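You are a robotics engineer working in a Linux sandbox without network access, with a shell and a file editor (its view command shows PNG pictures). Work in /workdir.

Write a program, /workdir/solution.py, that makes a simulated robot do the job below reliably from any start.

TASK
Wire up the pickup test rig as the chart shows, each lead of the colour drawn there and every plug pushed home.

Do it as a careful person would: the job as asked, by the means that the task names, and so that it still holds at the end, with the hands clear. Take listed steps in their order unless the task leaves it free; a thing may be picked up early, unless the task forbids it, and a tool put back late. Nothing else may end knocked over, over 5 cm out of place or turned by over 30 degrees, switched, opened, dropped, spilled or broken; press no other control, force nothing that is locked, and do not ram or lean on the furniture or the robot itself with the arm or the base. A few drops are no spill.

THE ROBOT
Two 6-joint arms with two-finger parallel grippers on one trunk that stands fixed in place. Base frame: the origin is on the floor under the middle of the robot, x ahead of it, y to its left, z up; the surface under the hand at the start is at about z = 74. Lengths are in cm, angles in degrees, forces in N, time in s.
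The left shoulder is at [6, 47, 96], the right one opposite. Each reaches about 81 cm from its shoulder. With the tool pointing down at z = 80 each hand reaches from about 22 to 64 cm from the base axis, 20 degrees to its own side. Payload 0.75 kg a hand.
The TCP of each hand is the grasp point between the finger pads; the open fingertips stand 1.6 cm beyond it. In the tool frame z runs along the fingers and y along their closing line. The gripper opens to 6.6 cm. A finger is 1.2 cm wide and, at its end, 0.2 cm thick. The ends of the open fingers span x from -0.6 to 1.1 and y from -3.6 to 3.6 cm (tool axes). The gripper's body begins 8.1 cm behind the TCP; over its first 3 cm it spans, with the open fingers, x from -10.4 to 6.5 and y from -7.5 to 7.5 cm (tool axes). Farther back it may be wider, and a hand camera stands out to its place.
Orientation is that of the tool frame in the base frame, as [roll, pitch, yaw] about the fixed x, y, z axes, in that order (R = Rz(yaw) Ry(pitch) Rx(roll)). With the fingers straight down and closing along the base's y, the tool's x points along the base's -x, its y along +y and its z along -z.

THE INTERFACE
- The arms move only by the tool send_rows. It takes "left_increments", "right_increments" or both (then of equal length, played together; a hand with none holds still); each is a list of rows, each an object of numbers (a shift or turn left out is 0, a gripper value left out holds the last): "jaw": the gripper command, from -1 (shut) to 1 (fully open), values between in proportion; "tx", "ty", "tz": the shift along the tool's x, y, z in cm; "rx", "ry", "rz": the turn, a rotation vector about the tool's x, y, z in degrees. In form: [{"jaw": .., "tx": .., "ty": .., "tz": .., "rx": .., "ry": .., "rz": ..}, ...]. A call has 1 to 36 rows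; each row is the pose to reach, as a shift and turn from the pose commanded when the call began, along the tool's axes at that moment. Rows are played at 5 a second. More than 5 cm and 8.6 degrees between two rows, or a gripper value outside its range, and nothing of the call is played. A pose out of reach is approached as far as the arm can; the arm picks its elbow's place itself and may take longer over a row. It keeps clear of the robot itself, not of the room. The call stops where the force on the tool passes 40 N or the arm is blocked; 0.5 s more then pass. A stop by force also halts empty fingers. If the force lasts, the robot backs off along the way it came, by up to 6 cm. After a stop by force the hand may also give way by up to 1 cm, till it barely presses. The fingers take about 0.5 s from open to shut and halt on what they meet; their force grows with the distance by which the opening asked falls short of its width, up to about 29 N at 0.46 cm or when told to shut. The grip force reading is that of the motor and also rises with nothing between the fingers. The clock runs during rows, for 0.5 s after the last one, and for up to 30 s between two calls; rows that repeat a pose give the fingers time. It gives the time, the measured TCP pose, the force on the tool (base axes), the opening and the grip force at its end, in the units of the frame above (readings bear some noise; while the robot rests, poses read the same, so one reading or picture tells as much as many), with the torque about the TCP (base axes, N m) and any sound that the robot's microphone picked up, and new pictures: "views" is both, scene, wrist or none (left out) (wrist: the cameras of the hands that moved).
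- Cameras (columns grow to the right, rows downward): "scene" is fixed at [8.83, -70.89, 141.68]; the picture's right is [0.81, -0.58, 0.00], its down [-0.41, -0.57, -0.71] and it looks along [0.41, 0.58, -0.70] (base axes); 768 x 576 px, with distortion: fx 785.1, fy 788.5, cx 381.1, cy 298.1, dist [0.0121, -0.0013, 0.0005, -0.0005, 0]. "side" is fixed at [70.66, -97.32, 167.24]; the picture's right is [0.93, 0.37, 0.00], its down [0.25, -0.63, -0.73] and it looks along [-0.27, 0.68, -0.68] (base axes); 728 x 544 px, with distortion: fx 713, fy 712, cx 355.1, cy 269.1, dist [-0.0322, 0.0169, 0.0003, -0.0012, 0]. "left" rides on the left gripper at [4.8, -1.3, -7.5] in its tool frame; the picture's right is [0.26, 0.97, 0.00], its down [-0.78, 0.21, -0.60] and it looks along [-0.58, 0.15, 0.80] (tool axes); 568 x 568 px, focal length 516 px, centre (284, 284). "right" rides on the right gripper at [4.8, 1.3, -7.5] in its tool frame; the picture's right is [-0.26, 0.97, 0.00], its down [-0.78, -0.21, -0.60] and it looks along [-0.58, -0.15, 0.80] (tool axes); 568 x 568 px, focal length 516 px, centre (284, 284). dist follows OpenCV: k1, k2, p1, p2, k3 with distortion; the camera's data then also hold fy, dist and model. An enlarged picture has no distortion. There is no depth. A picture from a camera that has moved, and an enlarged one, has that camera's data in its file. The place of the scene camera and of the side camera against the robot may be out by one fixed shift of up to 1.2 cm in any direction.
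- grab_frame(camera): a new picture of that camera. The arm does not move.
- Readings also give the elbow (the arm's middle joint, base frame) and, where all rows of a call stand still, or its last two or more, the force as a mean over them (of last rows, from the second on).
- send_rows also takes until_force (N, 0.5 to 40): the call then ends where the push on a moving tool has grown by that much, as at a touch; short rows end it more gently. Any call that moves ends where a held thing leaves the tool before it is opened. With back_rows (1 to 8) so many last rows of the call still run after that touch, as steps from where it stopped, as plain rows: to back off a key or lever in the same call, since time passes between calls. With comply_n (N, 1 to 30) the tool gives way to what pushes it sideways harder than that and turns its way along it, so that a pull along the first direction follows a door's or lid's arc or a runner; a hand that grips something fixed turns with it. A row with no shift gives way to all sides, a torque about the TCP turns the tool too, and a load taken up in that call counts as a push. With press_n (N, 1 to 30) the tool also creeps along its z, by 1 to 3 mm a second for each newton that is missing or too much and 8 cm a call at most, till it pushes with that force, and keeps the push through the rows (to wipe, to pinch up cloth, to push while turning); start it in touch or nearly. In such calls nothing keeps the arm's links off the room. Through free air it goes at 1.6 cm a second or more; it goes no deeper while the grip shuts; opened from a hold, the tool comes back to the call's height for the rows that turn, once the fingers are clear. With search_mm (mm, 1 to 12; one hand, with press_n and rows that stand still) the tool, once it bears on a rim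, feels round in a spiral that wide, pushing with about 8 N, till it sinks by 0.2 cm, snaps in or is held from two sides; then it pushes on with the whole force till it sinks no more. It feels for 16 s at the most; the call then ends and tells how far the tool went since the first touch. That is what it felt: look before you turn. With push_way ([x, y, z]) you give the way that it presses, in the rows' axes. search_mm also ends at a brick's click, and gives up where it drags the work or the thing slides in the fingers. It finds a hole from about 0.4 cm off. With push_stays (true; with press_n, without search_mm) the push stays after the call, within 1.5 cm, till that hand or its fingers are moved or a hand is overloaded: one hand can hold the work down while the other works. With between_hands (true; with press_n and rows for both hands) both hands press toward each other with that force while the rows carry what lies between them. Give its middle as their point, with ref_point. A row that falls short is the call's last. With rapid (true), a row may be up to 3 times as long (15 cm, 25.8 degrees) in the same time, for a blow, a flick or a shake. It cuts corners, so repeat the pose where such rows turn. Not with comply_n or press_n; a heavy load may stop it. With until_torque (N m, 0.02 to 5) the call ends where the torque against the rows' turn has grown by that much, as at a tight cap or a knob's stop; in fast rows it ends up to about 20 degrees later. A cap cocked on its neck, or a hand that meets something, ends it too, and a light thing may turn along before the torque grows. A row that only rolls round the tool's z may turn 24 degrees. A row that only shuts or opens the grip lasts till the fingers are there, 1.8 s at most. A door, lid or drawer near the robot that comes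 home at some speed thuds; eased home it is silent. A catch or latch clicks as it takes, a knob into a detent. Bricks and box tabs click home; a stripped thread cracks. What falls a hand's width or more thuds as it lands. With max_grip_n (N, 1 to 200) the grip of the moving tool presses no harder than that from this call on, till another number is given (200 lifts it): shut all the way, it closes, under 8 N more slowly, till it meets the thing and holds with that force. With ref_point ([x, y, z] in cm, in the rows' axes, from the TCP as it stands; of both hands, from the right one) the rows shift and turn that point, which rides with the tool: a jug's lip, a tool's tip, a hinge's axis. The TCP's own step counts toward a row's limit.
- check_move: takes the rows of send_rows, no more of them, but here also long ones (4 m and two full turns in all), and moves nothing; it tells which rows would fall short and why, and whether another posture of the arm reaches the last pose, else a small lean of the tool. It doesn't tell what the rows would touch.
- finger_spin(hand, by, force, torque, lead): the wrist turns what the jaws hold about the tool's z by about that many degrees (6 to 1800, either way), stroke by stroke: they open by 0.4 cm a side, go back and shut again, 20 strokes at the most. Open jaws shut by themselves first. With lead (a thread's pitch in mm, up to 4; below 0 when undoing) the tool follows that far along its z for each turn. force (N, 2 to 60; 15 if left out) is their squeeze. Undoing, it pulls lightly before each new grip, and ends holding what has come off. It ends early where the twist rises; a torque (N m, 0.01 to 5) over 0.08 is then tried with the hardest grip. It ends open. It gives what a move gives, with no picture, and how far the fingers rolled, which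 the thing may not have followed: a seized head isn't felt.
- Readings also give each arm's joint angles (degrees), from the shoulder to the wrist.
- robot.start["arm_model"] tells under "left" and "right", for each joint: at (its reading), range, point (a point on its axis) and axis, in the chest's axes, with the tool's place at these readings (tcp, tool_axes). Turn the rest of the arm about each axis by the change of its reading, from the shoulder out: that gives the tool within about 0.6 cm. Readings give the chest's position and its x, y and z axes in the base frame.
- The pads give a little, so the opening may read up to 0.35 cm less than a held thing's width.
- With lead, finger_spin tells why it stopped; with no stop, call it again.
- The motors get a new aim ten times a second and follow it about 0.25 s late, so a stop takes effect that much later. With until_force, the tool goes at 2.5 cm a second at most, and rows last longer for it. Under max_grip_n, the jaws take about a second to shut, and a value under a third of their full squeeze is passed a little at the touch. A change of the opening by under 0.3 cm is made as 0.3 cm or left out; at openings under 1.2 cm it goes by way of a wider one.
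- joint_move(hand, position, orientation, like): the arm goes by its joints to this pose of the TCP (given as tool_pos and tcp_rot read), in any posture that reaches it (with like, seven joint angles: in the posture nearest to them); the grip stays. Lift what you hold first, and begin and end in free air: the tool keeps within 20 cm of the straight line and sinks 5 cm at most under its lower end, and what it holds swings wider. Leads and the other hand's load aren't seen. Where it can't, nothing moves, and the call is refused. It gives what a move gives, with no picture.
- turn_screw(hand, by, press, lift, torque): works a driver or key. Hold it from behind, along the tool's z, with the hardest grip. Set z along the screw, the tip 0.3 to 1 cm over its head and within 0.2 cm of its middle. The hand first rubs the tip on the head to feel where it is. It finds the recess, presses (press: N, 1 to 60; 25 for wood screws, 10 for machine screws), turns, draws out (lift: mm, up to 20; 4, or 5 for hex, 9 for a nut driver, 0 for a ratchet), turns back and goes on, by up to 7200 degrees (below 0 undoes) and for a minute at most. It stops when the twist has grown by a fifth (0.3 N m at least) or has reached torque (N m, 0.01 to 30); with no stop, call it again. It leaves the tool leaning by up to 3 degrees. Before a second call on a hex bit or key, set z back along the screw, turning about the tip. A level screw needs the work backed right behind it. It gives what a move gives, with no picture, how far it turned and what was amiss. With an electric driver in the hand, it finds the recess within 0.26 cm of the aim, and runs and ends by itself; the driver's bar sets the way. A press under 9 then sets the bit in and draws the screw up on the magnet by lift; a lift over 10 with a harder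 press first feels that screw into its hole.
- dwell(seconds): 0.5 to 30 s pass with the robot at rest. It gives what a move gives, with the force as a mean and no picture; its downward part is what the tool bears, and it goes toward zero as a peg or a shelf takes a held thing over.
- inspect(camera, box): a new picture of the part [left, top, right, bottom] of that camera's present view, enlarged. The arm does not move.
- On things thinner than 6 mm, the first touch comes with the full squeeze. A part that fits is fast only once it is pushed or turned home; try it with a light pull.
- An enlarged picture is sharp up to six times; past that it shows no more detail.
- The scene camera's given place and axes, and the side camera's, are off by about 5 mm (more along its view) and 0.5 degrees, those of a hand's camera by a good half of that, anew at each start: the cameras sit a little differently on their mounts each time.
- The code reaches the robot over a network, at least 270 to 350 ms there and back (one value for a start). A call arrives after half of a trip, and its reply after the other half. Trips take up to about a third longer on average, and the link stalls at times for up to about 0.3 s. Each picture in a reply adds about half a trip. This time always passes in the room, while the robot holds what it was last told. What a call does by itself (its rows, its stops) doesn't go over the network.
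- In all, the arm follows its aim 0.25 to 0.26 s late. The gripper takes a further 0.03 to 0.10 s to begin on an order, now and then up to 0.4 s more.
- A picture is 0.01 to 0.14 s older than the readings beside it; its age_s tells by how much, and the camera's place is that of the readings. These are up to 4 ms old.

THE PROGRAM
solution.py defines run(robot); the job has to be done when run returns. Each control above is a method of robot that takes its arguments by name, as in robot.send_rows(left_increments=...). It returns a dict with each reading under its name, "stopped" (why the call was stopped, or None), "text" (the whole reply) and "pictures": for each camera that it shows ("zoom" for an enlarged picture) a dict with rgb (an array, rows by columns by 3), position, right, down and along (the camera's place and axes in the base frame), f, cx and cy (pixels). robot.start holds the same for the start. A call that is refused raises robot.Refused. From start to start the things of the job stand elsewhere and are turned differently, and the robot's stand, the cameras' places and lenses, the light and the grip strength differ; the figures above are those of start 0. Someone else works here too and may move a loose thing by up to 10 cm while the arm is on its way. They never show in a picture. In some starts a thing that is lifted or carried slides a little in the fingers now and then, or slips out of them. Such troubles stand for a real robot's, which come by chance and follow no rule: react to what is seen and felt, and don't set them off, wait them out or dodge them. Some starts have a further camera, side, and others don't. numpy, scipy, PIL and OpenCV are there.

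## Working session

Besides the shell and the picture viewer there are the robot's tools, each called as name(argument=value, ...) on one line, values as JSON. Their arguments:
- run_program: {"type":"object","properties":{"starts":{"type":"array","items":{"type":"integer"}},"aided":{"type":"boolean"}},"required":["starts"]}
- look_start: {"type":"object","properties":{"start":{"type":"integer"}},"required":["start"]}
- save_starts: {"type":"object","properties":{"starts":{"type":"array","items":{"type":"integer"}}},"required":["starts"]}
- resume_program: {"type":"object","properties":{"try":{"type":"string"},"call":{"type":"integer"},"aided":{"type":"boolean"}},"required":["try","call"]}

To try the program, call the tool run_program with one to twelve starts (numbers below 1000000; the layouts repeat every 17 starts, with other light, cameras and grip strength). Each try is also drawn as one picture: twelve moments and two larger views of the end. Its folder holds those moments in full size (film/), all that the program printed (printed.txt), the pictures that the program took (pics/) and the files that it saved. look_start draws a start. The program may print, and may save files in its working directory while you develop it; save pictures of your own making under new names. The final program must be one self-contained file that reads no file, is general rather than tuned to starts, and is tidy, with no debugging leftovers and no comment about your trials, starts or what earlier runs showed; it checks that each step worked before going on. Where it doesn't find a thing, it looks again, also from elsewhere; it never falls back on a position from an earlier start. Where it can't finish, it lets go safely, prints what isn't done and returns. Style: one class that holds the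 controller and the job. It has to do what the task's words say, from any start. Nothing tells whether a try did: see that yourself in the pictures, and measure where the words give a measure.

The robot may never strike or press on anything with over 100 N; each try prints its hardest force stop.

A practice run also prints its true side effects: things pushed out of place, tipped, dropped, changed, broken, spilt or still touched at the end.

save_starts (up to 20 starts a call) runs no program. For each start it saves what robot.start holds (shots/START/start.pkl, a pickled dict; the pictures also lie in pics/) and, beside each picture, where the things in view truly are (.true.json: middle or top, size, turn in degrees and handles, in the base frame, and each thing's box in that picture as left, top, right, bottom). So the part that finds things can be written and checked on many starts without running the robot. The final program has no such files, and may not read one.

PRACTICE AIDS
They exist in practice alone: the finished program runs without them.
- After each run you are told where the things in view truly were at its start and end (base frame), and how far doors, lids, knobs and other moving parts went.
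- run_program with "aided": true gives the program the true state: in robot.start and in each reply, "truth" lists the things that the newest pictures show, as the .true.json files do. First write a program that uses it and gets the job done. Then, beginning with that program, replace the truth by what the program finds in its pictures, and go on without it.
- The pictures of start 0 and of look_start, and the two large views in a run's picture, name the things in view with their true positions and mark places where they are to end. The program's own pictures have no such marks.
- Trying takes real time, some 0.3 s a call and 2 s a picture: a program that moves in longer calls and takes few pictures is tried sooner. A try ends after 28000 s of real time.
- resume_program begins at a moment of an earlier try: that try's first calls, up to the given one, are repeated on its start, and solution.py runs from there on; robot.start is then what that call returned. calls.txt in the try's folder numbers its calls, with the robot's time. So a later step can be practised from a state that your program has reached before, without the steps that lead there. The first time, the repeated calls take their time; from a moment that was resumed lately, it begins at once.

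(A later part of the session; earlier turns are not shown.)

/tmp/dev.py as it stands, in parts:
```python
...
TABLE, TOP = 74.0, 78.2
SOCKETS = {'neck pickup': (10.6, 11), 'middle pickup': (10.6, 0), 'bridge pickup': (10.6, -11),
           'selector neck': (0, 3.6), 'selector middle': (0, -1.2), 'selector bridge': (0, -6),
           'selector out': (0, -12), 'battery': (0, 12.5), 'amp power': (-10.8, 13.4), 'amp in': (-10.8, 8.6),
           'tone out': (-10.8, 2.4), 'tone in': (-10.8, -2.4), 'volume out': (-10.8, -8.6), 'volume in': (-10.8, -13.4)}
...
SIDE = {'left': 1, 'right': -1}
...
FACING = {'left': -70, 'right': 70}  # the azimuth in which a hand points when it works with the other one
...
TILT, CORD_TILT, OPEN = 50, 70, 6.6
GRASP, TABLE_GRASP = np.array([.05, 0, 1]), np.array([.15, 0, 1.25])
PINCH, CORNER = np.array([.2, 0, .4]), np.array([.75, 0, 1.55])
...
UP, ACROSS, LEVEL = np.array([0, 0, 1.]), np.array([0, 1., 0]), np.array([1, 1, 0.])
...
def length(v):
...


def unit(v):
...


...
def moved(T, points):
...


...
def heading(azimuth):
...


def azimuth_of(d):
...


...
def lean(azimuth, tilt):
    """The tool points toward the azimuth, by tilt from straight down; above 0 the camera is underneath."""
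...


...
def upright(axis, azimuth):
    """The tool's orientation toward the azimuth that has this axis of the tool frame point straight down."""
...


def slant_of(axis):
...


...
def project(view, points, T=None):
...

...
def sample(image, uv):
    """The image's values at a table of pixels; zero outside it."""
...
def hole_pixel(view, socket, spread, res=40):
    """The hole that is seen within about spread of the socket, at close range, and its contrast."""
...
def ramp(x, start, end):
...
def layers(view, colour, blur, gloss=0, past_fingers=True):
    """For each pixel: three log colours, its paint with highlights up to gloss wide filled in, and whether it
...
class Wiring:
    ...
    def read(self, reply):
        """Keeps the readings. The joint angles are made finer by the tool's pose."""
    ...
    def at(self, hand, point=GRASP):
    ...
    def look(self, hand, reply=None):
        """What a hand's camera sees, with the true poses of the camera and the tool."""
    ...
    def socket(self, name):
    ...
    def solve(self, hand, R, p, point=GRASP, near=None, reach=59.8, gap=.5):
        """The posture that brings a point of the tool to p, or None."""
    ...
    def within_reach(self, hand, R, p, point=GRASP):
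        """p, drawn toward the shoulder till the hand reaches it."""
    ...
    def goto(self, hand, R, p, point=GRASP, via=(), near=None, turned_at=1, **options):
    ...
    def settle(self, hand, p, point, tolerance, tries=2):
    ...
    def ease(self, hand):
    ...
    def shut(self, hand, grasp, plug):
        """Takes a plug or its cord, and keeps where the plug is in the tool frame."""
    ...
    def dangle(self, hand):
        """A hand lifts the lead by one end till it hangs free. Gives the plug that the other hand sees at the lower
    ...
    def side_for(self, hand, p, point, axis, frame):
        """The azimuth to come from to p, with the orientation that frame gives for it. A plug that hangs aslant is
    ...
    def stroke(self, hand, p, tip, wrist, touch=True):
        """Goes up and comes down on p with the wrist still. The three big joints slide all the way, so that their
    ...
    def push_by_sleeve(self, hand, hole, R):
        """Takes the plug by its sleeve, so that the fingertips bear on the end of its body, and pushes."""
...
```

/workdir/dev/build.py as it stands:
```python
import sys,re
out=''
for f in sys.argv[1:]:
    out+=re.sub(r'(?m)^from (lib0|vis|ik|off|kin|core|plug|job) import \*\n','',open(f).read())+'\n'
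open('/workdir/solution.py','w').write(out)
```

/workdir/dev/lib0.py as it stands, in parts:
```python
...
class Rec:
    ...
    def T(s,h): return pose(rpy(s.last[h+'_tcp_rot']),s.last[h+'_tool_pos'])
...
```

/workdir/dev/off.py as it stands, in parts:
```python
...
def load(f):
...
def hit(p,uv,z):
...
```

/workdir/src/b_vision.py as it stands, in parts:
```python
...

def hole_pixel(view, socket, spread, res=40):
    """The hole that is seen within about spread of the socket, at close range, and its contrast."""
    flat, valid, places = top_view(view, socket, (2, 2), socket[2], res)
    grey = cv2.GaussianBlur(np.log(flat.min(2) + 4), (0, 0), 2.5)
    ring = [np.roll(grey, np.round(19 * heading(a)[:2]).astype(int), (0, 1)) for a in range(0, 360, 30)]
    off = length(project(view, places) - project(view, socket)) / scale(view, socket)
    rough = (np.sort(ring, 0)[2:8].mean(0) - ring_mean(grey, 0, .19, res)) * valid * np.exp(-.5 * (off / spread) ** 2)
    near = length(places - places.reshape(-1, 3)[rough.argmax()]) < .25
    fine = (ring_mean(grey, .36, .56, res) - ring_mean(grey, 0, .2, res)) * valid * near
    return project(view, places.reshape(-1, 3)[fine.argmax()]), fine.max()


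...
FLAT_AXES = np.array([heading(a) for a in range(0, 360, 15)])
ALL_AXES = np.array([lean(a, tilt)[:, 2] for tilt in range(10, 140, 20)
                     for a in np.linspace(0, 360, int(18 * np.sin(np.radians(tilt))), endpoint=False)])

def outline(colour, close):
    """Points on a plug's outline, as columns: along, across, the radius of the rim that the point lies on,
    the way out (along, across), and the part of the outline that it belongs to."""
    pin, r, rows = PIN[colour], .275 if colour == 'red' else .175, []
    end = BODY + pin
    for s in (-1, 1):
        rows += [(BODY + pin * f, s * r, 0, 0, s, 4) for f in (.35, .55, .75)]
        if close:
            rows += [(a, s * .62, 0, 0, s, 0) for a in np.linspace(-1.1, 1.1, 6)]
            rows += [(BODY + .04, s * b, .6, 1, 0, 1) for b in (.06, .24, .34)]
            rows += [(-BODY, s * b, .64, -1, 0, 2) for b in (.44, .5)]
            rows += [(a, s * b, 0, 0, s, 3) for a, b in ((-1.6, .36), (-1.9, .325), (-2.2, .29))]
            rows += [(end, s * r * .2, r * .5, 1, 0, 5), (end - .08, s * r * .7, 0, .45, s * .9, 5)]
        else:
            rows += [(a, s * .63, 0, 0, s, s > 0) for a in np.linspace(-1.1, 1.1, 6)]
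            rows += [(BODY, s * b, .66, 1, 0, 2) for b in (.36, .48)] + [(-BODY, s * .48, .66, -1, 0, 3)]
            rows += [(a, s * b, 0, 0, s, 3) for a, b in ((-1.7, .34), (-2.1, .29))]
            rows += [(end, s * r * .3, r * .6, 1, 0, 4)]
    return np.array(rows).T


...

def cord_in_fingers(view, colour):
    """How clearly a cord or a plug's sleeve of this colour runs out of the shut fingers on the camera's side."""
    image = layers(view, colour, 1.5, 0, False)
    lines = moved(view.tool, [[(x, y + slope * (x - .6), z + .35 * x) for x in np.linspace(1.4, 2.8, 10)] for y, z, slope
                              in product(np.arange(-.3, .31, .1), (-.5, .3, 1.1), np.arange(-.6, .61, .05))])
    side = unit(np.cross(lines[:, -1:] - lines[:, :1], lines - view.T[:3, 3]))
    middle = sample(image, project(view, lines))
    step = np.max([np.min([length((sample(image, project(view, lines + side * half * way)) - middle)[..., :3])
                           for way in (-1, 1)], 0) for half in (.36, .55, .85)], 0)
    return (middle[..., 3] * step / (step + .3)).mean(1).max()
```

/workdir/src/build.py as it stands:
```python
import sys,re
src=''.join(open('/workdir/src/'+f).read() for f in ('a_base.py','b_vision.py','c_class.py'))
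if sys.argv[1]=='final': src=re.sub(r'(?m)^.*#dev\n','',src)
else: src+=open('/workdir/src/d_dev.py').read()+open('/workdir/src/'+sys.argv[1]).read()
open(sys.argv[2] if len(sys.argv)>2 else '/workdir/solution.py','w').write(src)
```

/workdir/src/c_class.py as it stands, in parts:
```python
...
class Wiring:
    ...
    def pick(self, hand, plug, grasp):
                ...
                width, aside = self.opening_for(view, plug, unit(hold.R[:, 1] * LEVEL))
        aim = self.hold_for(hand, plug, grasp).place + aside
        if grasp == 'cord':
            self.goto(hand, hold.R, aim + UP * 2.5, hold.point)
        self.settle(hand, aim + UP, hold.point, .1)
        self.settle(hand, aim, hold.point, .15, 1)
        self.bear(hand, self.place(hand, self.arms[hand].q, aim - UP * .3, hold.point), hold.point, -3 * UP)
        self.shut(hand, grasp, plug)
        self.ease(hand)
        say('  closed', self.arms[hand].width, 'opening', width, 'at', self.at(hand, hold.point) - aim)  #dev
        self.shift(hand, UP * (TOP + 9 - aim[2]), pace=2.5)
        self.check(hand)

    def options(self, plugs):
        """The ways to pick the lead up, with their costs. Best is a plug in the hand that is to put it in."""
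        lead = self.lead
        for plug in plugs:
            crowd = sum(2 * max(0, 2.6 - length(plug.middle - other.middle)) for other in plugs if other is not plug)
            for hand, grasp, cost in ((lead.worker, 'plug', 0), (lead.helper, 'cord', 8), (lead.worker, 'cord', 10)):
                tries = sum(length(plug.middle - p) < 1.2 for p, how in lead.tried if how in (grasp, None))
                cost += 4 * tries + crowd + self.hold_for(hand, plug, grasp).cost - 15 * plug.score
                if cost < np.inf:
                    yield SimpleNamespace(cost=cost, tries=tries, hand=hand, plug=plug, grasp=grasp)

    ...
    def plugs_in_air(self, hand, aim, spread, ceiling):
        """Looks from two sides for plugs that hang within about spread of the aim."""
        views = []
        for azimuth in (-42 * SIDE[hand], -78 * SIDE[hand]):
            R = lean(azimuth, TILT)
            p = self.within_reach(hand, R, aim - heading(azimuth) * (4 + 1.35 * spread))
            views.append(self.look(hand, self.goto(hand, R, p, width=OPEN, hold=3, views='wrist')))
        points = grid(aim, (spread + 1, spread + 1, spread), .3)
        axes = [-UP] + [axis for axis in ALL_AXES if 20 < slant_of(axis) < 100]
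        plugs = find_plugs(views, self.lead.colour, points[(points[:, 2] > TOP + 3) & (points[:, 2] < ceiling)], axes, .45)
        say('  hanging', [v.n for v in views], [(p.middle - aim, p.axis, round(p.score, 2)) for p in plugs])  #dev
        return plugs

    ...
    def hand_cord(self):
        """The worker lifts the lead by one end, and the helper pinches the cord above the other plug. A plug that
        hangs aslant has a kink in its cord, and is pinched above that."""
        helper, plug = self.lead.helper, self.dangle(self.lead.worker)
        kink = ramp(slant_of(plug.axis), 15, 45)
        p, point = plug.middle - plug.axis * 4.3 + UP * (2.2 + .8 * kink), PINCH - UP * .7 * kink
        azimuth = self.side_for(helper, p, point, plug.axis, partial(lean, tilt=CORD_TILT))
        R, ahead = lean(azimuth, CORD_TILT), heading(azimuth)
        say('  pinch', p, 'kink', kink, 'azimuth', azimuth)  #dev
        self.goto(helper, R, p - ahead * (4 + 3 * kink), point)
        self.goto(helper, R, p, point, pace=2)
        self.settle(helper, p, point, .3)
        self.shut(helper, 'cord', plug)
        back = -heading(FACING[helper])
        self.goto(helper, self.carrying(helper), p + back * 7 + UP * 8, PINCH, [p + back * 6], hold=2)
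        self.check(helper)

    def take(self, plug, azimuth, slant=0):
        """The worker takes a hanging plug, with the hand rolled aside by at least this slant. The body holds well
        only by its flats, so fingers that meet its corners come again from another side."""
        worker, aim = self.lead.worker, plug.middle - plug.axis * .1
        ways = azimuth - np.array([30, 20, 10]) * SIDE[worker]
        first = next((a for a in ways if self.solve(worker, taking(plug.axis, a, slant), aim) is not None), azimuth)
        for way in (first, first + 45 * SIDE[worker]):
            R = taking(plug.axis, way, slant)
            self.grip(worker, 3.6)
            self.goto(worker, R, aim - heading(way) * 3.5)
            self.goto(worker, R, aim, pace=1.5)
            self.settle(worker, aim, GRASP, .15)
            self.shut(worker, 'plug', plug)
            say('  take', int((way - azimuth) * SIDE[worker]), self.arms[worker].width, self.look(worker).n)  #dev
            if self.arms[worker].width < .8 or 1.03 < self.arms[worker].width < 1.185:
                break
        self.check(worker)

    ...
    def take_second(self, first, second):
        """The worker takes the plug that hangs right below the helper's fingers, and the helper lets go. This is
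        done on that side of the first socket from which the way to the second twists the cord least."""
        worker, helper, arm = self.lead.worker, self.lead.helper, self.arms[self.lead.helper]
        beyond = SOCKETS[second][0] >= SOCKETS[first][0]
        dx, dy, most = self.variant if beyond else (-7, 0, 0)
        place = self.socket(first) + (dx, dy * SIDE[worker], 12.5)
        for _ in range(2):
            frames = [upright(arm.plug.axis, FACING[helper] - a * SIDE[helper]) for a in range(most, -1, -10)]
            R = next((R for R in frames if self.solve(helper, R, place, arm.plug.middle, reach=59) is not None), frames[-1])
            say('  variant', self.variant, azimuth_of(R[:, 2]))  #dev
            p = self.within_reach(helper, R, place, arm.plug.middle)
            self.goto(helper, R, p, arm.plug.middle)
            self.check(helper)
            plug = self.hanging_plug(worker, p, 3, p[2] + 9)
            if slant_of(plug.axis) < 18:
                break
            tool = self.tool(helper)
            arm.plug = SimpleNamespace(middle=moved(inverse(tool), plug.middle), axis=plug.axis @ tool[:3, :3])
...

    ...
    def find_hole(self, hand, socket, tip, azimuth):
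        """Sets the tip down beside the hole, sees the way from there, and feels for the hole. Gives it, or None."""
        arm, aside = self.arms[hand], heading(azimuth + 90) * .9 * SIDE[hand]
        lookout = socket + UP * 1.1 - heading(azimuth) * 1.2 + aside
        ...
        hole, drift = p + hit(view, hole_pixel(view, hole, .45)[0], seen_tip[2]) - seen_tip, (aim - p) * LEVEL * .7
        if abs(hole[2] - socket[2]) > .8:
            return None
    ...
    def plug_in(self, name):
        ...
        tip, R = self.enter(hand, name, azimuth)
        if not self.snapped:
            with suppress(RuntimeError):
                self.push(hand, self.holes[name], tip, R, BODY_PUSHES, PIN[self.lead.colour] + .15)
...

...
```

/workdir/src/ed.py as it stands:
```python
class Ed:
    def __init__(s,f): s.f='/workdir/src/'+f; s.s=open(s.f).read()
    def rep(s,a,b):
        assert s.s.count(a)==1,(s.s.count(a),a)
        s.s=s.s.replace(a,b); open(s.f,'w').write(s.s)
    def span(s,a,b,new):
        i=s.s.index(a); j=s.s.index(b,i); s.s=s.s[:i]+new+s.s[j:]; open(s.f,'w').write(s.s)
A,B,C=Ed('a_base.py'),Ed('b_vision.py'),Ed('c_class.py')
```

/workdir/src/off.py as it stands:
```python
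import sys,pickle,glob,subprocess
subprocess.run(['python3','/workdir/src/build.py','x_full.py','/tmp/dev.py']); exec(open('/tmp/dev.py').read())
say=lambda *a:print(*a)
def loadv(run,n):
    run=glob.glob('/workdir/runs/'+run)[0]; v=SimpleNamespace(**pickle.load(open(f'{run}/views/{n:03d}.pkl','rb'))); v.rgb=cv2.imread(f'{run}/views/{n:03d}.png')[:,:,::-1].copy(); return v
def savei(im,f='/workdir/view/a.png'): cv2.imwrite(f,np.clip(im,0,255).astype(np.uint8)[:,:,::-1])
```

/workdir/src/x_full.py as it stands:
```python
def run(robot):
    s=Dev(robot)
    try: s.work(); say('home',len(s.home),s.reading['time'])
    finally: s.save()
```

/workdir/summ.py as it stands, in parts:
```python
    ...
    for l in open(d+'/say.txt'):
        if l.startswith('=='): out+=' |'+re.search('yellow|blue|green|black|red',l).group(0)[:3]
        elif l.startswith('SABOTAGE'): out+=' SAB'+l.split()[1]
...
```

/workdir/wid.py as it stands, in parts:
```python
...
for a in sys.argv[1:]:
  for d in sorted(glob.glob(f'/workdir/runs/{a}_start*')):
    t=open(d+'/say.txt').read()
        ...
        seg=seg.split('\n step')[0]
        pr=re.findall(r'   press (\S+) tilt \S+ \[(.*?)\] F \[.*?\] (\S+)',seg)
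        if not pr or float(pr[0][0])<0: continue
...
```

View /workdir/view/a.png

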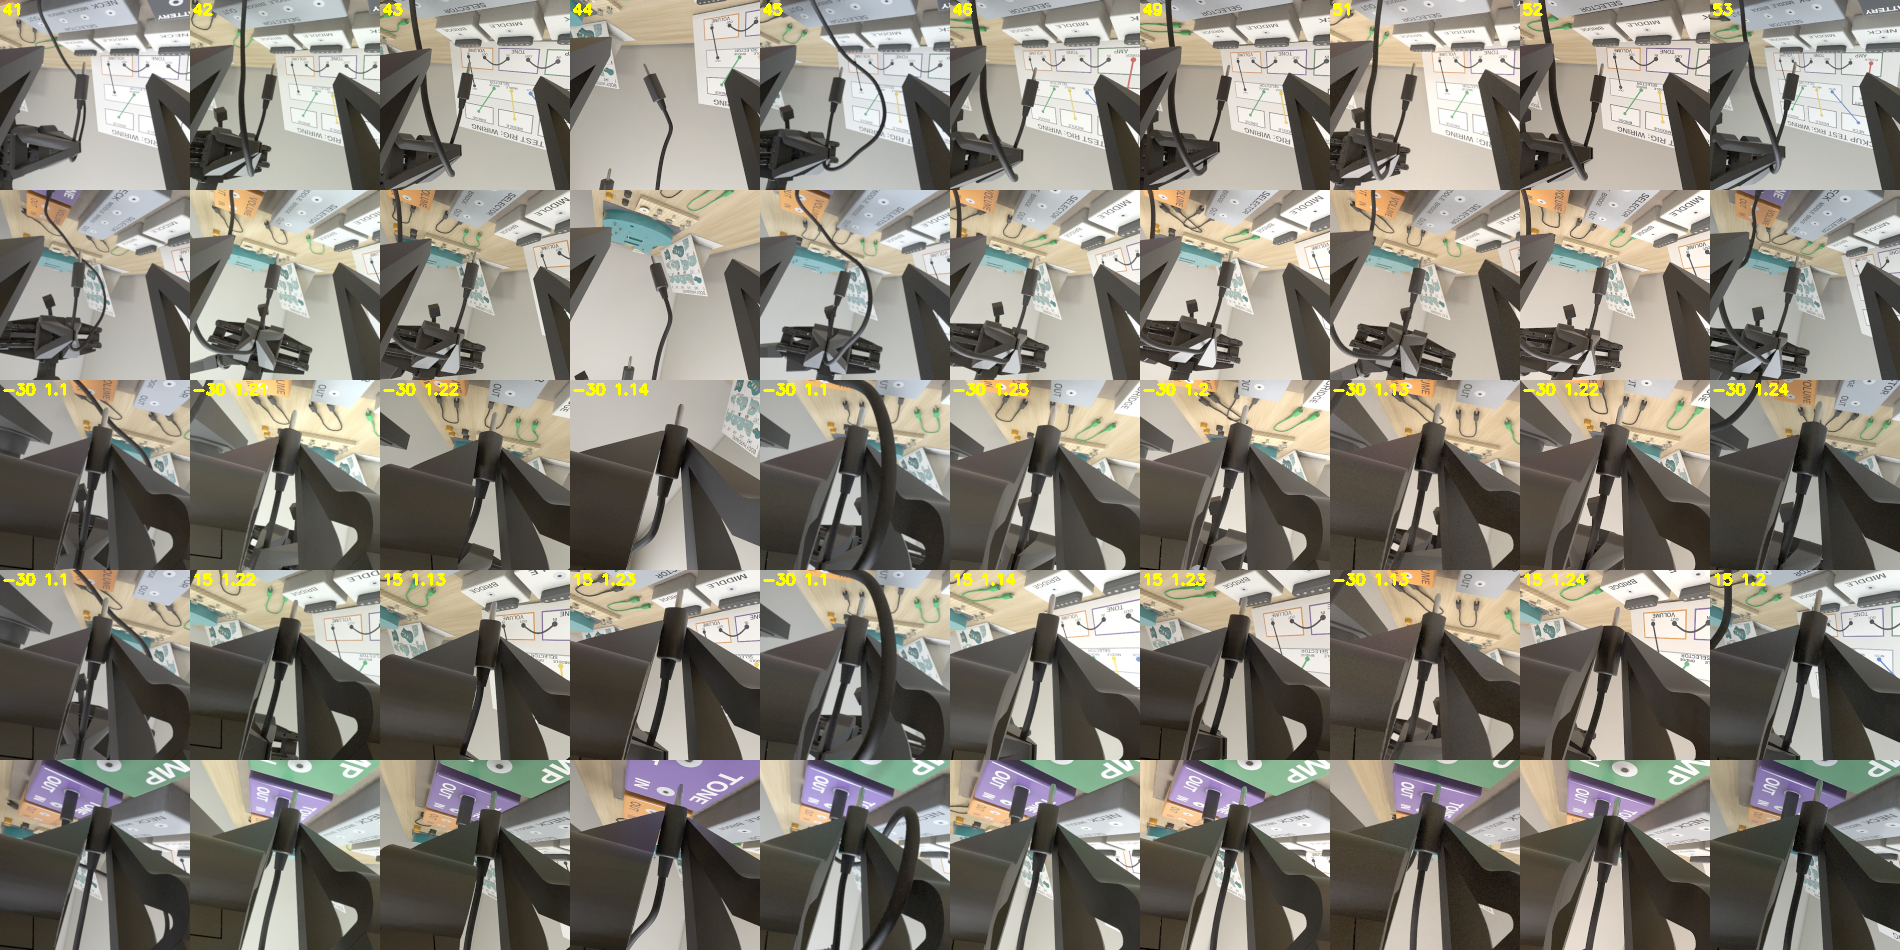

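```bash
cd /workdir; cat > /tmp/g.py <<'E'
exec(open('/workdir/src/off.py').read())
P=[]
for d in sorted(glob.glob('/workdir/runs/03[78]_start*')):
    line=''
    for l in open(d+'/say.txt'):
        if l.startswith(' step'): 
            if line.count('|')>1 and '038' in d: print(line)
            line=''
        if l.startswith('  take '):
            _,sw,wd,n=l.split(); v=pickle.load(open(f'{d}/views/{int(n):03d}.pkl','rb')); p=moved(v['tool'],GRASP)
            t=min((t for t in v['truth'] if 'plug' in t['name']),key=lambda t:length(np.array(t['centre'])-p))
            if length(np.array(t['centre'])-p)>1.5: continue
            rel=(t['yaw']-azimuth_of(v['tool'][:3,1]))%180; P.append((rel,float(wd),t.get('tilt',0))); line+=f"| {sw} w{wd} yaw {t['yaw']:.0f} rel {rel:.0f} tilt {t.get('tilt')} "
P=np.array(P)
for a in range(0,180,10):
    k=(P[:,0]>=a)&(P[:,0]<a+10); print(a,np.sort(P[k,1]))
E
python3 /tmp/g.py
```

```text
| -30 w1.21 yaw 55 rel 65 tilt 1 | 15 w1.22 yaw 61 rel 26 tilt 2 
| -30 w1.22 yaw 50 rel 60 tilt 3 | 15 w1.13 yaw 55 rel 20 tilt 4 
| -30 w1.23 yaw 50 rel 60 tilt 1 | 15 w1.23 yaw 64 rel 29 tilt 3 
| -30 w1.25 yaw 38 rel 48 tilt 2 | 15 w1.14 yaw 46 rel 11 tilt 1 
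| -30 w1.2 yaw 56 rel 65 tilt 3 | 15 w1.23 yaw 60 rel 25 tilt 3 
| -30 w1.22 yaw 55 rel 65 tilt 3 | 15 w1.24 yaw 75 rel 41 tilt 5 
| -30 w1.24 yaw 39 rel 49 tilt 2 | 15 w1.2 yaw -2 rel 143 tilt 1 
0 [1.1  1.11 1.12 1.14]
10 [1.13 1.14]
20 [1.17 1.17 1.2  1.2  1.22 1.22 1.23 1.23]
30 [1.21 1.25 1.26]
40 [1.24 1.24 1.24 1.25 1.26 1.26]
50 [1.21 1.22 1.22 1.23 1.25]
60 [1.16 1.17 1.2  1.2  1.21 1.22]
70 [1.13 1.15]
80 [1.08 1.09 1.09 1.09 1.1  1.1  1.1  1.11 1.12 1.12 1.13 1.14]
90 [1.08 1.09 1.09 1.09 1.09 1.09 1.09 1.1  1.1  1.1  1.1  1.11 1.11 1.11 1.11 1.12 1.12 1.14]
100 [1.1  1.12 1.13 1.14 1.15 1.15 1.15]
110 [1.17 1.22 1.23]
120 [1.22 1.23 1.24]
130 []
140 [1.2  1.21 1.23 1.25]
150 [1.17 1.18 1.2  1.22 1.22 1.23]
160 [1.15 1.15 1.15 1.15]
170 [1.04 1.11 1.11 1.12 1.12 1.12 1.14]
```

```bash
cd /workdir/src; python3 - <<'E'
from ed import *
# hand-over
C.rep("for way in (first, first + 45 * SIDE[worker]):","for way in (first, first + 50 * SIDE[worker]):")
C.rep("worker, aim = self.lead.worker, plug.middle - plug.axis * .1","worker, aim = self.lead.worker, plug.middle - plug.axis * .2")
C.rep("self.settle(worker, aim, GRASP, .15)","self.settle(worker, aim, GRASP, .15, 3)")
C.span("        beyond = SOCKETS[second][0]","            p = self.within_reach(helper, R, place","""        inward = SOCKETS[second][0] < SOCKETS[first][0]
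        place = self.socket(first) + (-7 if inward else 8, 0, 13)
        azimuths = FACING[helper] - SIDE[helper] * np.arange(0 if inward else 40, -1, -10)
        for _ in range(2):
            frames = [upright(arm.plug.axis, azimuth) for azimuth in azimuths]
            R = next((R for R in frames if self.solve(helper, R, place, arm.plug.middle) is not None), frames[-1])
""")
C.rep("""        done on that side of the first socket from which the way to the second twists the cord least.\"\"\"""",
"""        done on that side of the first socket from which the way to the second twists the cord least. The helper
        points a little toward the first socket, which keeps the cord out of the worker's way.\"\"\"""")
# hole
C.span("        arm, aside = self.arms[hand], heading(azimuth + 90)","        if abs(hole[2] - socket[2]) > .8:","""        arm, R = self.arms[hand], upright(self.arms[hand].plug.axis, azimuth)
        along = unit(R @ (tip - arm.mounts[0][:3, 3]) * LEVEL)
        across = np.cross(UP, along)
        self.loc = loc = lambda e: np.array([e @ along, e @ across, e[2]])  #dev
        aim = socket + across * .9 * SIDE[hand]
        self.goto(hand, R, aim + UP * 1.8, tip, pace=2)
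        wrist = SimpleNamespace(q=arm.q[3:], command=arm.command[3:])
        for _ in range(2):
            if length(self.stroke(hand, aim + UP, tip, wrist, False) - aim - UP) < .4:
                break
        for _ in range(3):
            p = self.stroke(hand, aim, tip, wrist)
            if p[2] > aim[2] - .3:
                break
            aim[2] = p[2]
        view = self.look(hand)
        seen_tip = moved(view.tool, tip)
        hole, drift = p + hit(view, hole_pixel(view, socket), seen_tip[2]) - seen_tip, (aim - p) * LEVEL * .7
        say('  ref', view.n, 'stroke err', loc(p - aim), 'hole', loc(hole - socket), 'seen', loc(hit(view, hole_pixel(view, socket), TOP) - socket))  #dev
""")
B.rep('''def hole_pixel(view, socket, spread, res=40):
    """The hole that is seen within about spread of the socket, at close range, and its contrast."""''','''def hole_pixel(view, socket, spread=.5, res=40):
    """Where the socket's hole is seen at close range; where it is expected, if it is hidden."""''')
B.rep("    return project(view, places.reshape(-1, 3)[fine.argmax()]), fine.max()","    return project(view, places.reshape(-1, 3)[fine.argmax()] if fine.max() > .5 else socket)")
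# finishing push
C.span("        self.ease(hand)\n        R, back = lean(azimuth, TILT), -heading(azimuth)","        if not self.snapped:\n            raise RuntimeError(f'the plug does not snap","""        fingers_on_box = self.at(hand, CORNER)[2] < self.holes[name][2] + .25
        say('  corner', self.at(hand, CORNER)[2] - self.holes[name][2])  #dev
        self.ease(hand)
        R, back = lean(azimuth, TILT), -heading(azimuth)
        for anyway in (fingers_on_box, False):
            if anyway or not self.snapped:
                self.push_by_sleeve(hand, self.holes[name], R)
""")
B.span("def cord_in_fingers(view, colour):","    return (middle[..., 3] * step / (step + .3)).mean(1).max()",'''def cord_likeness(view, image, lines, halves):
    """How clearly a cord runs along each line of points, with its edges within one of these distances."""
    side = unit(np.cross(lines[:, -1:] - lines[:, :1], lines - view.T[:3, 3]))
    middle = sample(image, project(view, lines))
    step = np.max([np.min([length((sample(image, project(view, lines + side * half * way)) - middle)[..., :3])
                           for way in (-1, 1)], 0) for half in halves], 0)
    return (middle[..., 3] * step / (step + .3)).mean(1)


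def follow_cord(views, colour, plug, stride=1.3):
    """Follows the cord from a plug's sleeve on. Gives a point three strides along it, and its direction there."""
    images = [layers(view, colour, .8, 5) for view in views]
    ends, ways, scores = [plug.middle - plug.axis * 2.6], [-plug.axis], np.zeros(1)
    for _ in range(3):
        straight = np.array(ways) @ DIRECTIONS.T
        old, new = np.nonzero(straight > .6)
        lines = np.array(ends)[old, None] + DIRECTIONS[new, None] * np.linspace(.25, 1, 4)[:, None] * stride
        fit = np.prod([cord_likeness(view, image, lines, [.33]) + .2 for view, image in zip(views, images)], 0)
        scores = scores[old] + np.log(fit) + 1.5 * straight[old, new] + .3 * DIRECTIONS[new, 2]
        best = np.argsort(-scores)[:40]
        ends, ways, scores = lines[best, -1], DIRECTIONS[new[best]], scores[best]
    return ends[0], ways[0]


def cord_in_fingers(view, colour):
    """How clearly a cord or a plug's sleeve of this colour runs out of the shut fingers on the camera's side."""
    lines = moved(view.tool, [[(x, y + slope * (x - .6), z + .35 * x) for x in np.linspace(1.4, 2.8, 10)] for y, z, slope
                              in product(np.arange(-.3, .31, .1), (-.5, .3, 1.1), np.arange(-.6, .61, .05))])
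''')
B.rep("    return (middle[..., 3] * step / (step + .3)).mean(1).max()","    return cord_likeness(view, layers(view, colour, 1.5, 0, False), lines, (.36, .55, .85)).max()")
B.span("ALL_AXES = np.array(","\n\ndef outline",'''

def directions(spacing):
    """Unit vectors all round, about this many degrees apart."""
    return np.array([lean(azimuth, tilt)[:, 2] for tilt in np.arange(spacing / 2, 180, spacing) for azimuth
                     in np.linspace(0, 360, int(360 / spacing * np.sin(np.radians(tilt))), endpoint=False)])


ALL_AXES, DIRECTIONS = np.array([axis for axis in directions(20) if slant_of(axis) < 140]), directions(7)
''')
E
cat > /tmp/tr.py <<'E'
exec(open('/workdir/src/off.py').read())
import time
cases=[]
for d in sorted(sum((glob.glob(f'/workdir/runs/{a}_start*') for a in sys.argv[3:]),[])):
    L=open(d+'/say.txt').read().split('\n')
    for i,l in enumerate(L):
        if l.startswith('=='): col=re.search('yellow|blue|green|black|red',l).group(0)
        if l.startswith('  pinch') and 'kink' in l:
            m=re.match(r'  hanging \[(\d+), (\d+)\] \[\(\[(.*?)\], \[(.*?)\]',L[i-1]); p=np.array(re.search(r'\[(.*?)\]',l).group(1).split(),float); k=float(re.search(r'kink (\S+)',l).group(1))
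            if not m: continue
            ax=unit(np.array(m.group(4).split(','),float)); mid=p+ax*4.3-UP*(1.2+1.8*k)
            cases.append((d.split('/')[-1],col,int(m.group(1)),int(m.group(2)),mid,ax,k,p))
print(len(cases)); cases.sort(key=lambda c:-slant_of(c[5])); ims=[]
for run,col,a,b,mid,ax,k,p in cases[int(sys.argv[1]):int(sys.argv[2])]:
    vs=[loadv(run,a),loadv(run,b)]; t=time.time(); e,w=follow_cord(vs,col,SimpleNamespace(middle=mid,axis=ax)); t=time.time()-t
    for v in vs:
        im=(255*(v.rgb/255.)**.7).astype(np.uint8).copy(); P=lambda x:tuple(int(c) for c in project(v,x))
        cv2.circle(im,P(mid),4,(255,0,255),-1); cv2.line(im,P(e),P(e-w*1.3),(0,255,255),2); cv2.circle(im,P(e),5,(0,255,0),2); cv2.circle(im,P(p),5,(255,0,0),2)
        c=project(v,mid-ax*2+UP*1.5); im=cv2.getRectSubPix(im,(330,330),(float(c[0]),float(c[1]))); ims.append(cv2.putText(cv2.resize(im,(190,190),interpolation=cv2.INTER_AREA),f'{run[:3]}_{run[9:]} {slant_of(ax):.0f}',(2,12),0,.45,(255,255,0),1))
while len(ims)%10: ims.append(ims[0]*0)
savei(np.vstack([np.hstack(ims[i:i+10]) for i in range(0,len(ims),10)])); print(t)
E
python3 /tmp/tr.py 0 30 034 035 036 037
```

```text
300
0.17871594429016113
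```

View /workdir/view/a.png

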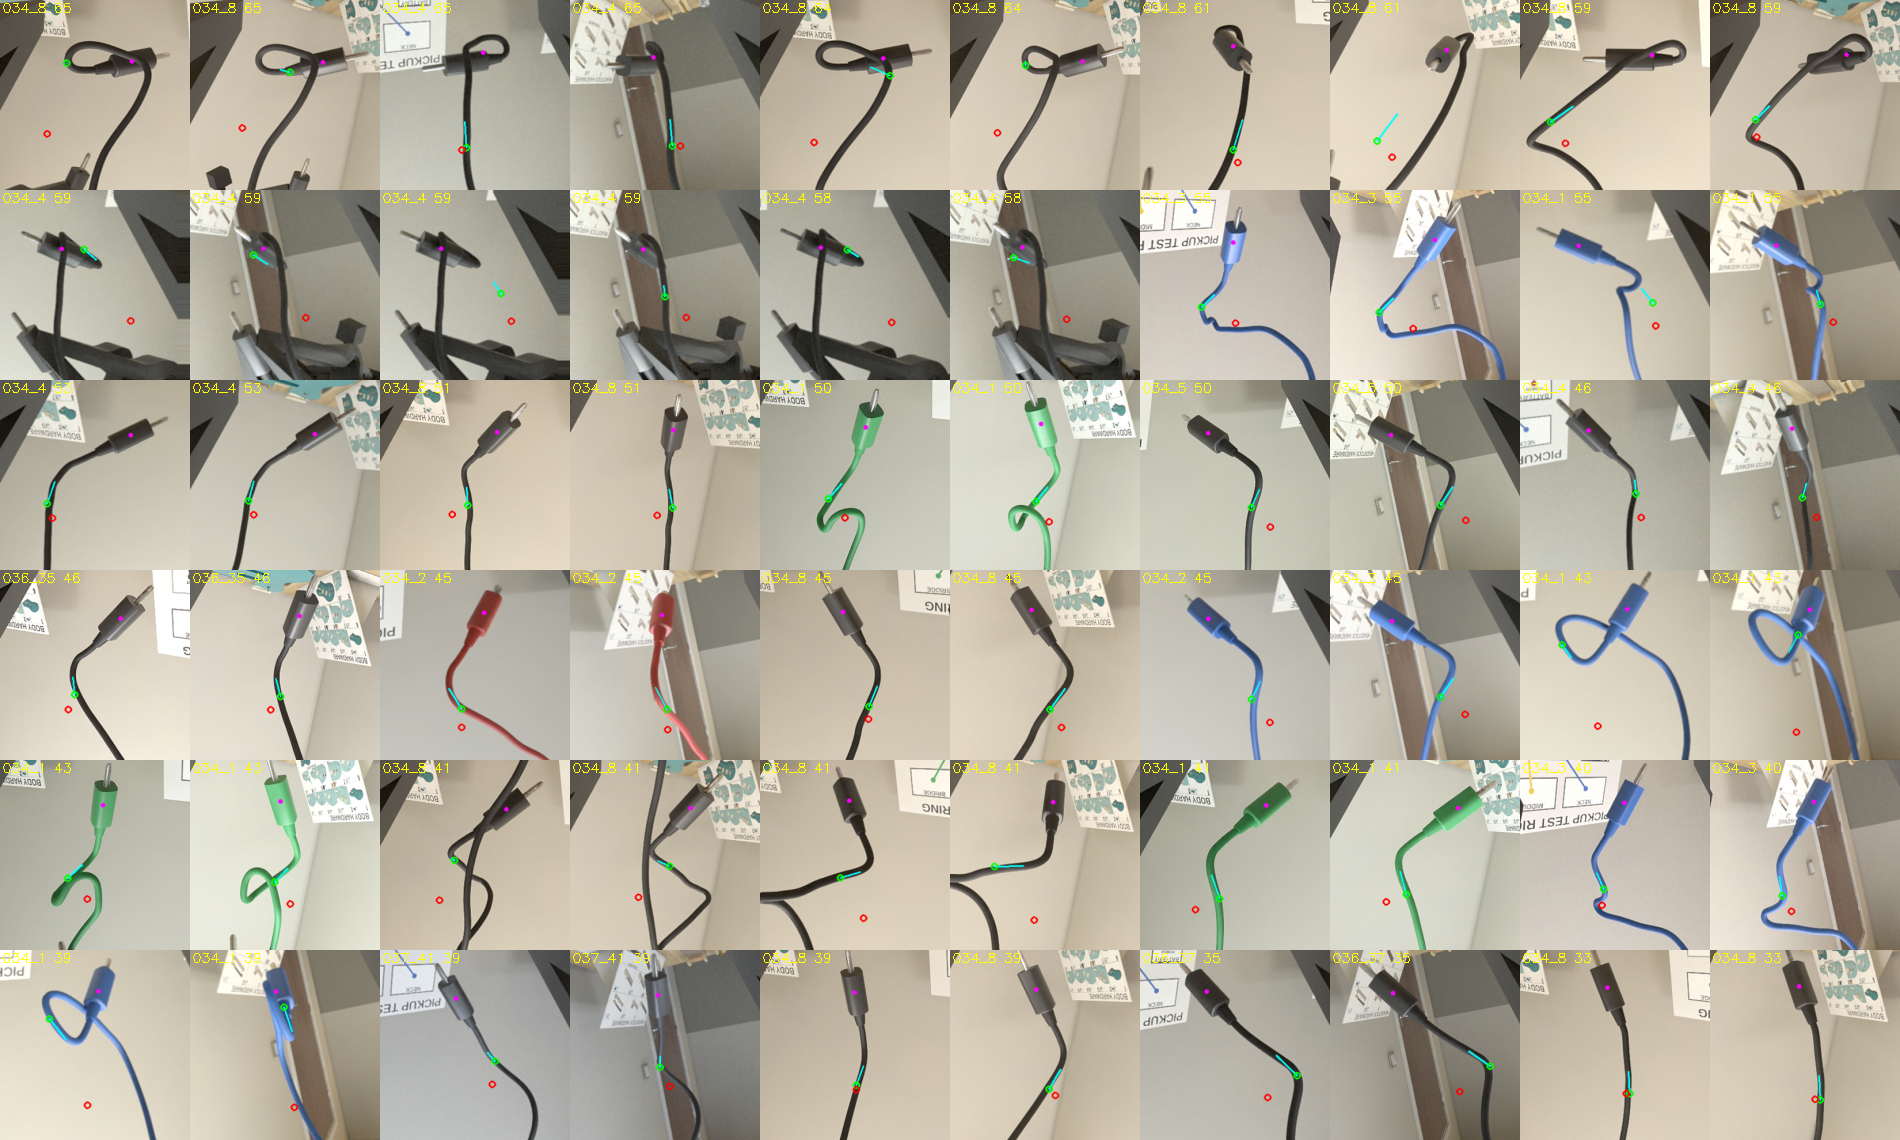

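```bash
cd /workdir; python3 - <<'E'
s=open('/tmp/tr.py').read()
s=s.replace("cases.sort(key=lambda c:-slant_of(c[5])); ims=[]","""cases=[c for c in cases if c[6]==0]; dev=[]
for run,col,a,b,mid,ax,k,p in cases:
    e,w=follow_cord([loadv(run,a),loadv(run,b)],col,SimpleNamespace(middle=mid,axis=ax)); dev.append([length(e-p-UP),slant_of(-w)])
dev=np.array(dev); print(np.percentile(dev,[50,90,99,100],axis=0).T); cases=[cases[i] for i in np.argsort(-dev[:,0])]; ims=[]""")
open('/tmp/tr2.py','w').write(s)
E
python3 /tmp/tr2.py 0 15 036 037
```

```text
166
[[ 0.54  0.69  0.86  0.89]
 [ 8.5  15.5  15.5  15.5 ]]
0.15327119827270508
```

View /workdir/view/a.png

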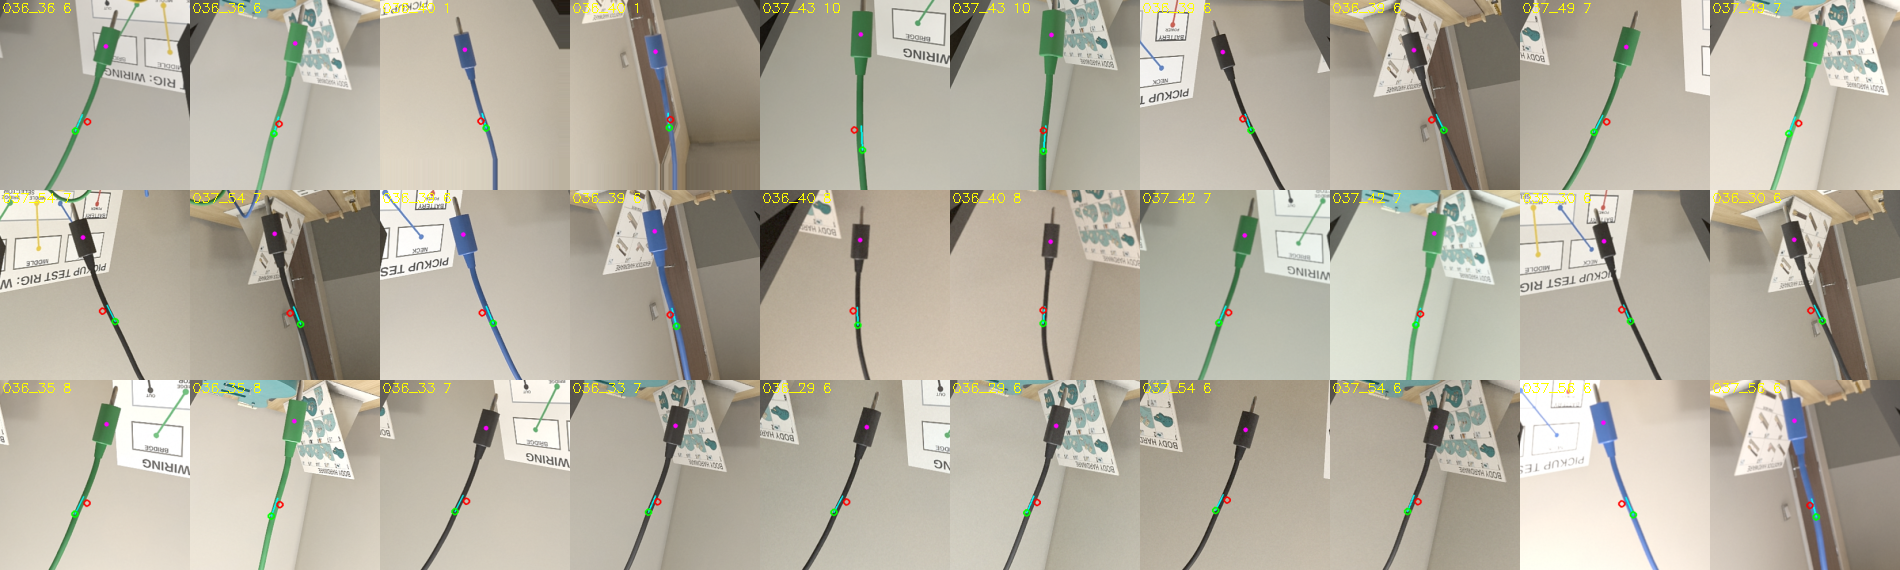

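```bash
cd /workdir/src; python3 - <<'E'
from ed import *
B.span("def follow_cord(","def cord_in_fingers",'''def follow_cord(views, colour, plug, stride=1.3):
    """Points on the cord, a stride apart, from the sleeve of a hanging plug on."""
    images = [layers(view, colour, .8, 5) for view in views]
    paths, scores = plug.middle - plug.axis * np.array([[[2.6 - stride], [2.6]]]), np.zeros(1)
    for _ in range(5):
        straight = unit(paths[:, -1] - paths[:, -2]) @ DIRECTIONS.T
        old, new = np.nonzero(straight > .6)
        lines = paths[old, -1:] + DIRECTIONS[new, None] * np.linspace(.25, 1, 4)[:, None] * stride
        fit = np.prod([cord_likeness(view, image, lines, [.33]) + .2 for view, image in zip(views, images)], 0)
        scores = scores[old] + np.log(fit) + 1.5 * straight[old, new] + .3 * DIRECTIONS[new, 2]
        best = np.argsort(-scores)[:40]
        paths, scores = np.concatenate([paths[old[best]], lines[best, -1:]], 1), scores[best]
    return paths[0, 1:]


''')
C.rep("""        say('  hanging', [v.n for v in views]""","""        for plug in plugs:
            plug.views = views
        say('  hanging', [v.n for v in views]""")
C.span('        """The worker lifts the lead by one end, and the helper pinches',"        self.shut(helper, 'cord', plug)",'''        """The worker lifts the lead by one end, and the helper pinches the cord above the other plug, where it runs
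        steeply upward."""
        helper, plug = self.lead.helper, self.dangle(self.lead.worker)
        cord = follow_cord(plug.views, self.lead.colour, plug)[2:]
        p = cord[1 + np.minimum(np.diff(cord[:, 2]), 1).argmax()]
        azimuth = self.side_for(helper, p, PINCH, plug.axis, partial(lean, tilt=CORD_TILT))
        R = lean(azimuth, CORD_TILT)
        say('  pinch', p, 'kink', ramp(slant_of(plug.axis), 15, 45), 'azimuth', azimuth, p - plug.middle)  #dev
        self.goto(helper, R, p - heading(azimuth) * 6, PINCH)
        self.goto(helper, R, p, PINCH, pace=2)
        self.settle(helper, p, PINCH, .3)
''')
E
cd ..; grep -B7 "no longer there" runs/036_start29/say.txt | cut -c1-260 | grep "found\|option\|pick view\|==" | head -40
```

```text
  found [([59.22, 0.91, 78.89], [-0.92, -0.39, -0.05], 0.69), ([52.27, 4.6, 79.29], [-0.91, -0.17, -0.37], 0.63), ([60.05, 1.12, 78.31], [0.24, -0.38, -0.89], 0.42)]
  option 1.3 [52.27 4.6 79.29] cord left
  pick view 120 []
  found []
  found []
  found []
  option 9.2 [52.26 4.68 79.27] cord left
  pick view 141 []
  found []
  found []
  found []
  option 17.2 [52.24 4.66 79.26] cord left
  pick view 162 []
  found [([59.24, 0.91, 78.86], [-0.92, -0.39, -0.04], 0.65), ([52.26, 4.66, 79.26], [-0.89, -0.18, -0.41], 0.64), ([60.66, 1.45, 78.6 ], [0.87, 0.26, -0.43], 0.46)]
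  found []
  found []
  option 25.2 [52.26 4.66 79.26] cord left
  pick view 183 []
  found [([59.27, 0.93, 78.86], [-0.92, -0.4, -0.05], 0.64), ([52.23, 4.65, 79.27], [-0.89, -0.17, -0.41], 0.64), ([60.53, 1.4, 78.67], [0.86, 0.28, -0.42], 0.45)]
  found []
  found []
  option 33.1 [52.23 4.65 79.27] cord left
  pick view 204 []
  found [([59.24, 0.93, 78.86], [-0.92, -0.39, -0.04], 0.65), ([52.26, 4.68, 79.3 ], [-0.9, -0.18, -0.41], 0.63), ([60.47, 1.42, 78.69], [0.86, 0.29, -0.42], 0.45)]
  found []
  found []
  option 41.3 [52.26 4.68 79.3 ] cord left
  pick view 225 []
  found [([59.28, 0.91, 78.82], [-0.92, -0.39, -0.03], 0.65), ([52.27, 4.68, 79.27], [-0.89, -0.18, -0.42], 0.63), ([60.47, 1.37, 78.63], [0.86, 0.28, -0.44], 0.45)]
  found []
  found []
  option 49.3 [52.27 4.68 79.27] cord left
  pick view 246 []
  found [([59.24, 0.9, 78.85], [-0.92, -0.39, -0.04], 0.65), ([52.26, 4.68, 79.24], [-0.89, -0.17, -0.42], 0.63), ([60.47, 1.37, 78.64], [0.86, 0.27, -0.44], 0.46)]
  found []
  found []
  option 57.3 [52.26 4.68 79.24] cord left
  pick view 267 []
  found [([59.25, 0.91, 78.85], [-0.92, -0.39, -0.04], 0.66), ([52.27, 4.65, 79.32], [-0.91, -0.2, -0.37], 0.63), ([60.11, 1.22, 78.73], [0.93, 0.24, -0.28], 0.49)]
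  found []
```

```bash
cd /workdir; cat > /tmp/g.py <<'E'
exec(open('/workdir/src/off.py').read())
t=open('/workdir/runs/036_start29/say.txt').read(); m=re.search(r'rig views \[(.*?)\]',t); print(m.group(1))
ims=[]
mid=np.array([52.27,4.6,79.29]); ax=unit([-.91,-.17,-.37])
for n in (120,141,int(m.group(1).split(',')[0]),int(m.group(1).split(',')[2])):
    v=loadv('036_start29',n); im=v.rgb.copy(); P=lambda x:tuple(int(c) for c in project(v,x))
    cv2.line(im,P(mid-ax*1.3),P(mid+ax*1.3),(255,0,255),2); ims.append(cv2.resize(im,(480,480)))
    print([ (t['name'],t['centre']) for t in v.truth if 'plug' in t['name'] and length(np.array(t['centre'])-mid)<3])
savei(np.hstack(ims))
E
python3 /tmp/g.py
```

```text
112, 113, 114, 115, 116, 117, 118, 119
[('yellow plug', [51.1, 7.3, 79.3]), ('green plug', [52.3, 4.4, 79.2])]
[('yellow plug', [51.1, 7.3, 79.3]), ('green plug', [52.3, 4.4, 79.2])]
[('yellow plug', [51.1, 7.3, 79.3]), ('green plug', [52.4, 4.4, 79.2])]
[('yellow plug', [51.1, 7.3, 79.3]), ('green plug', [52.4, 4.4, 79.2])]
```

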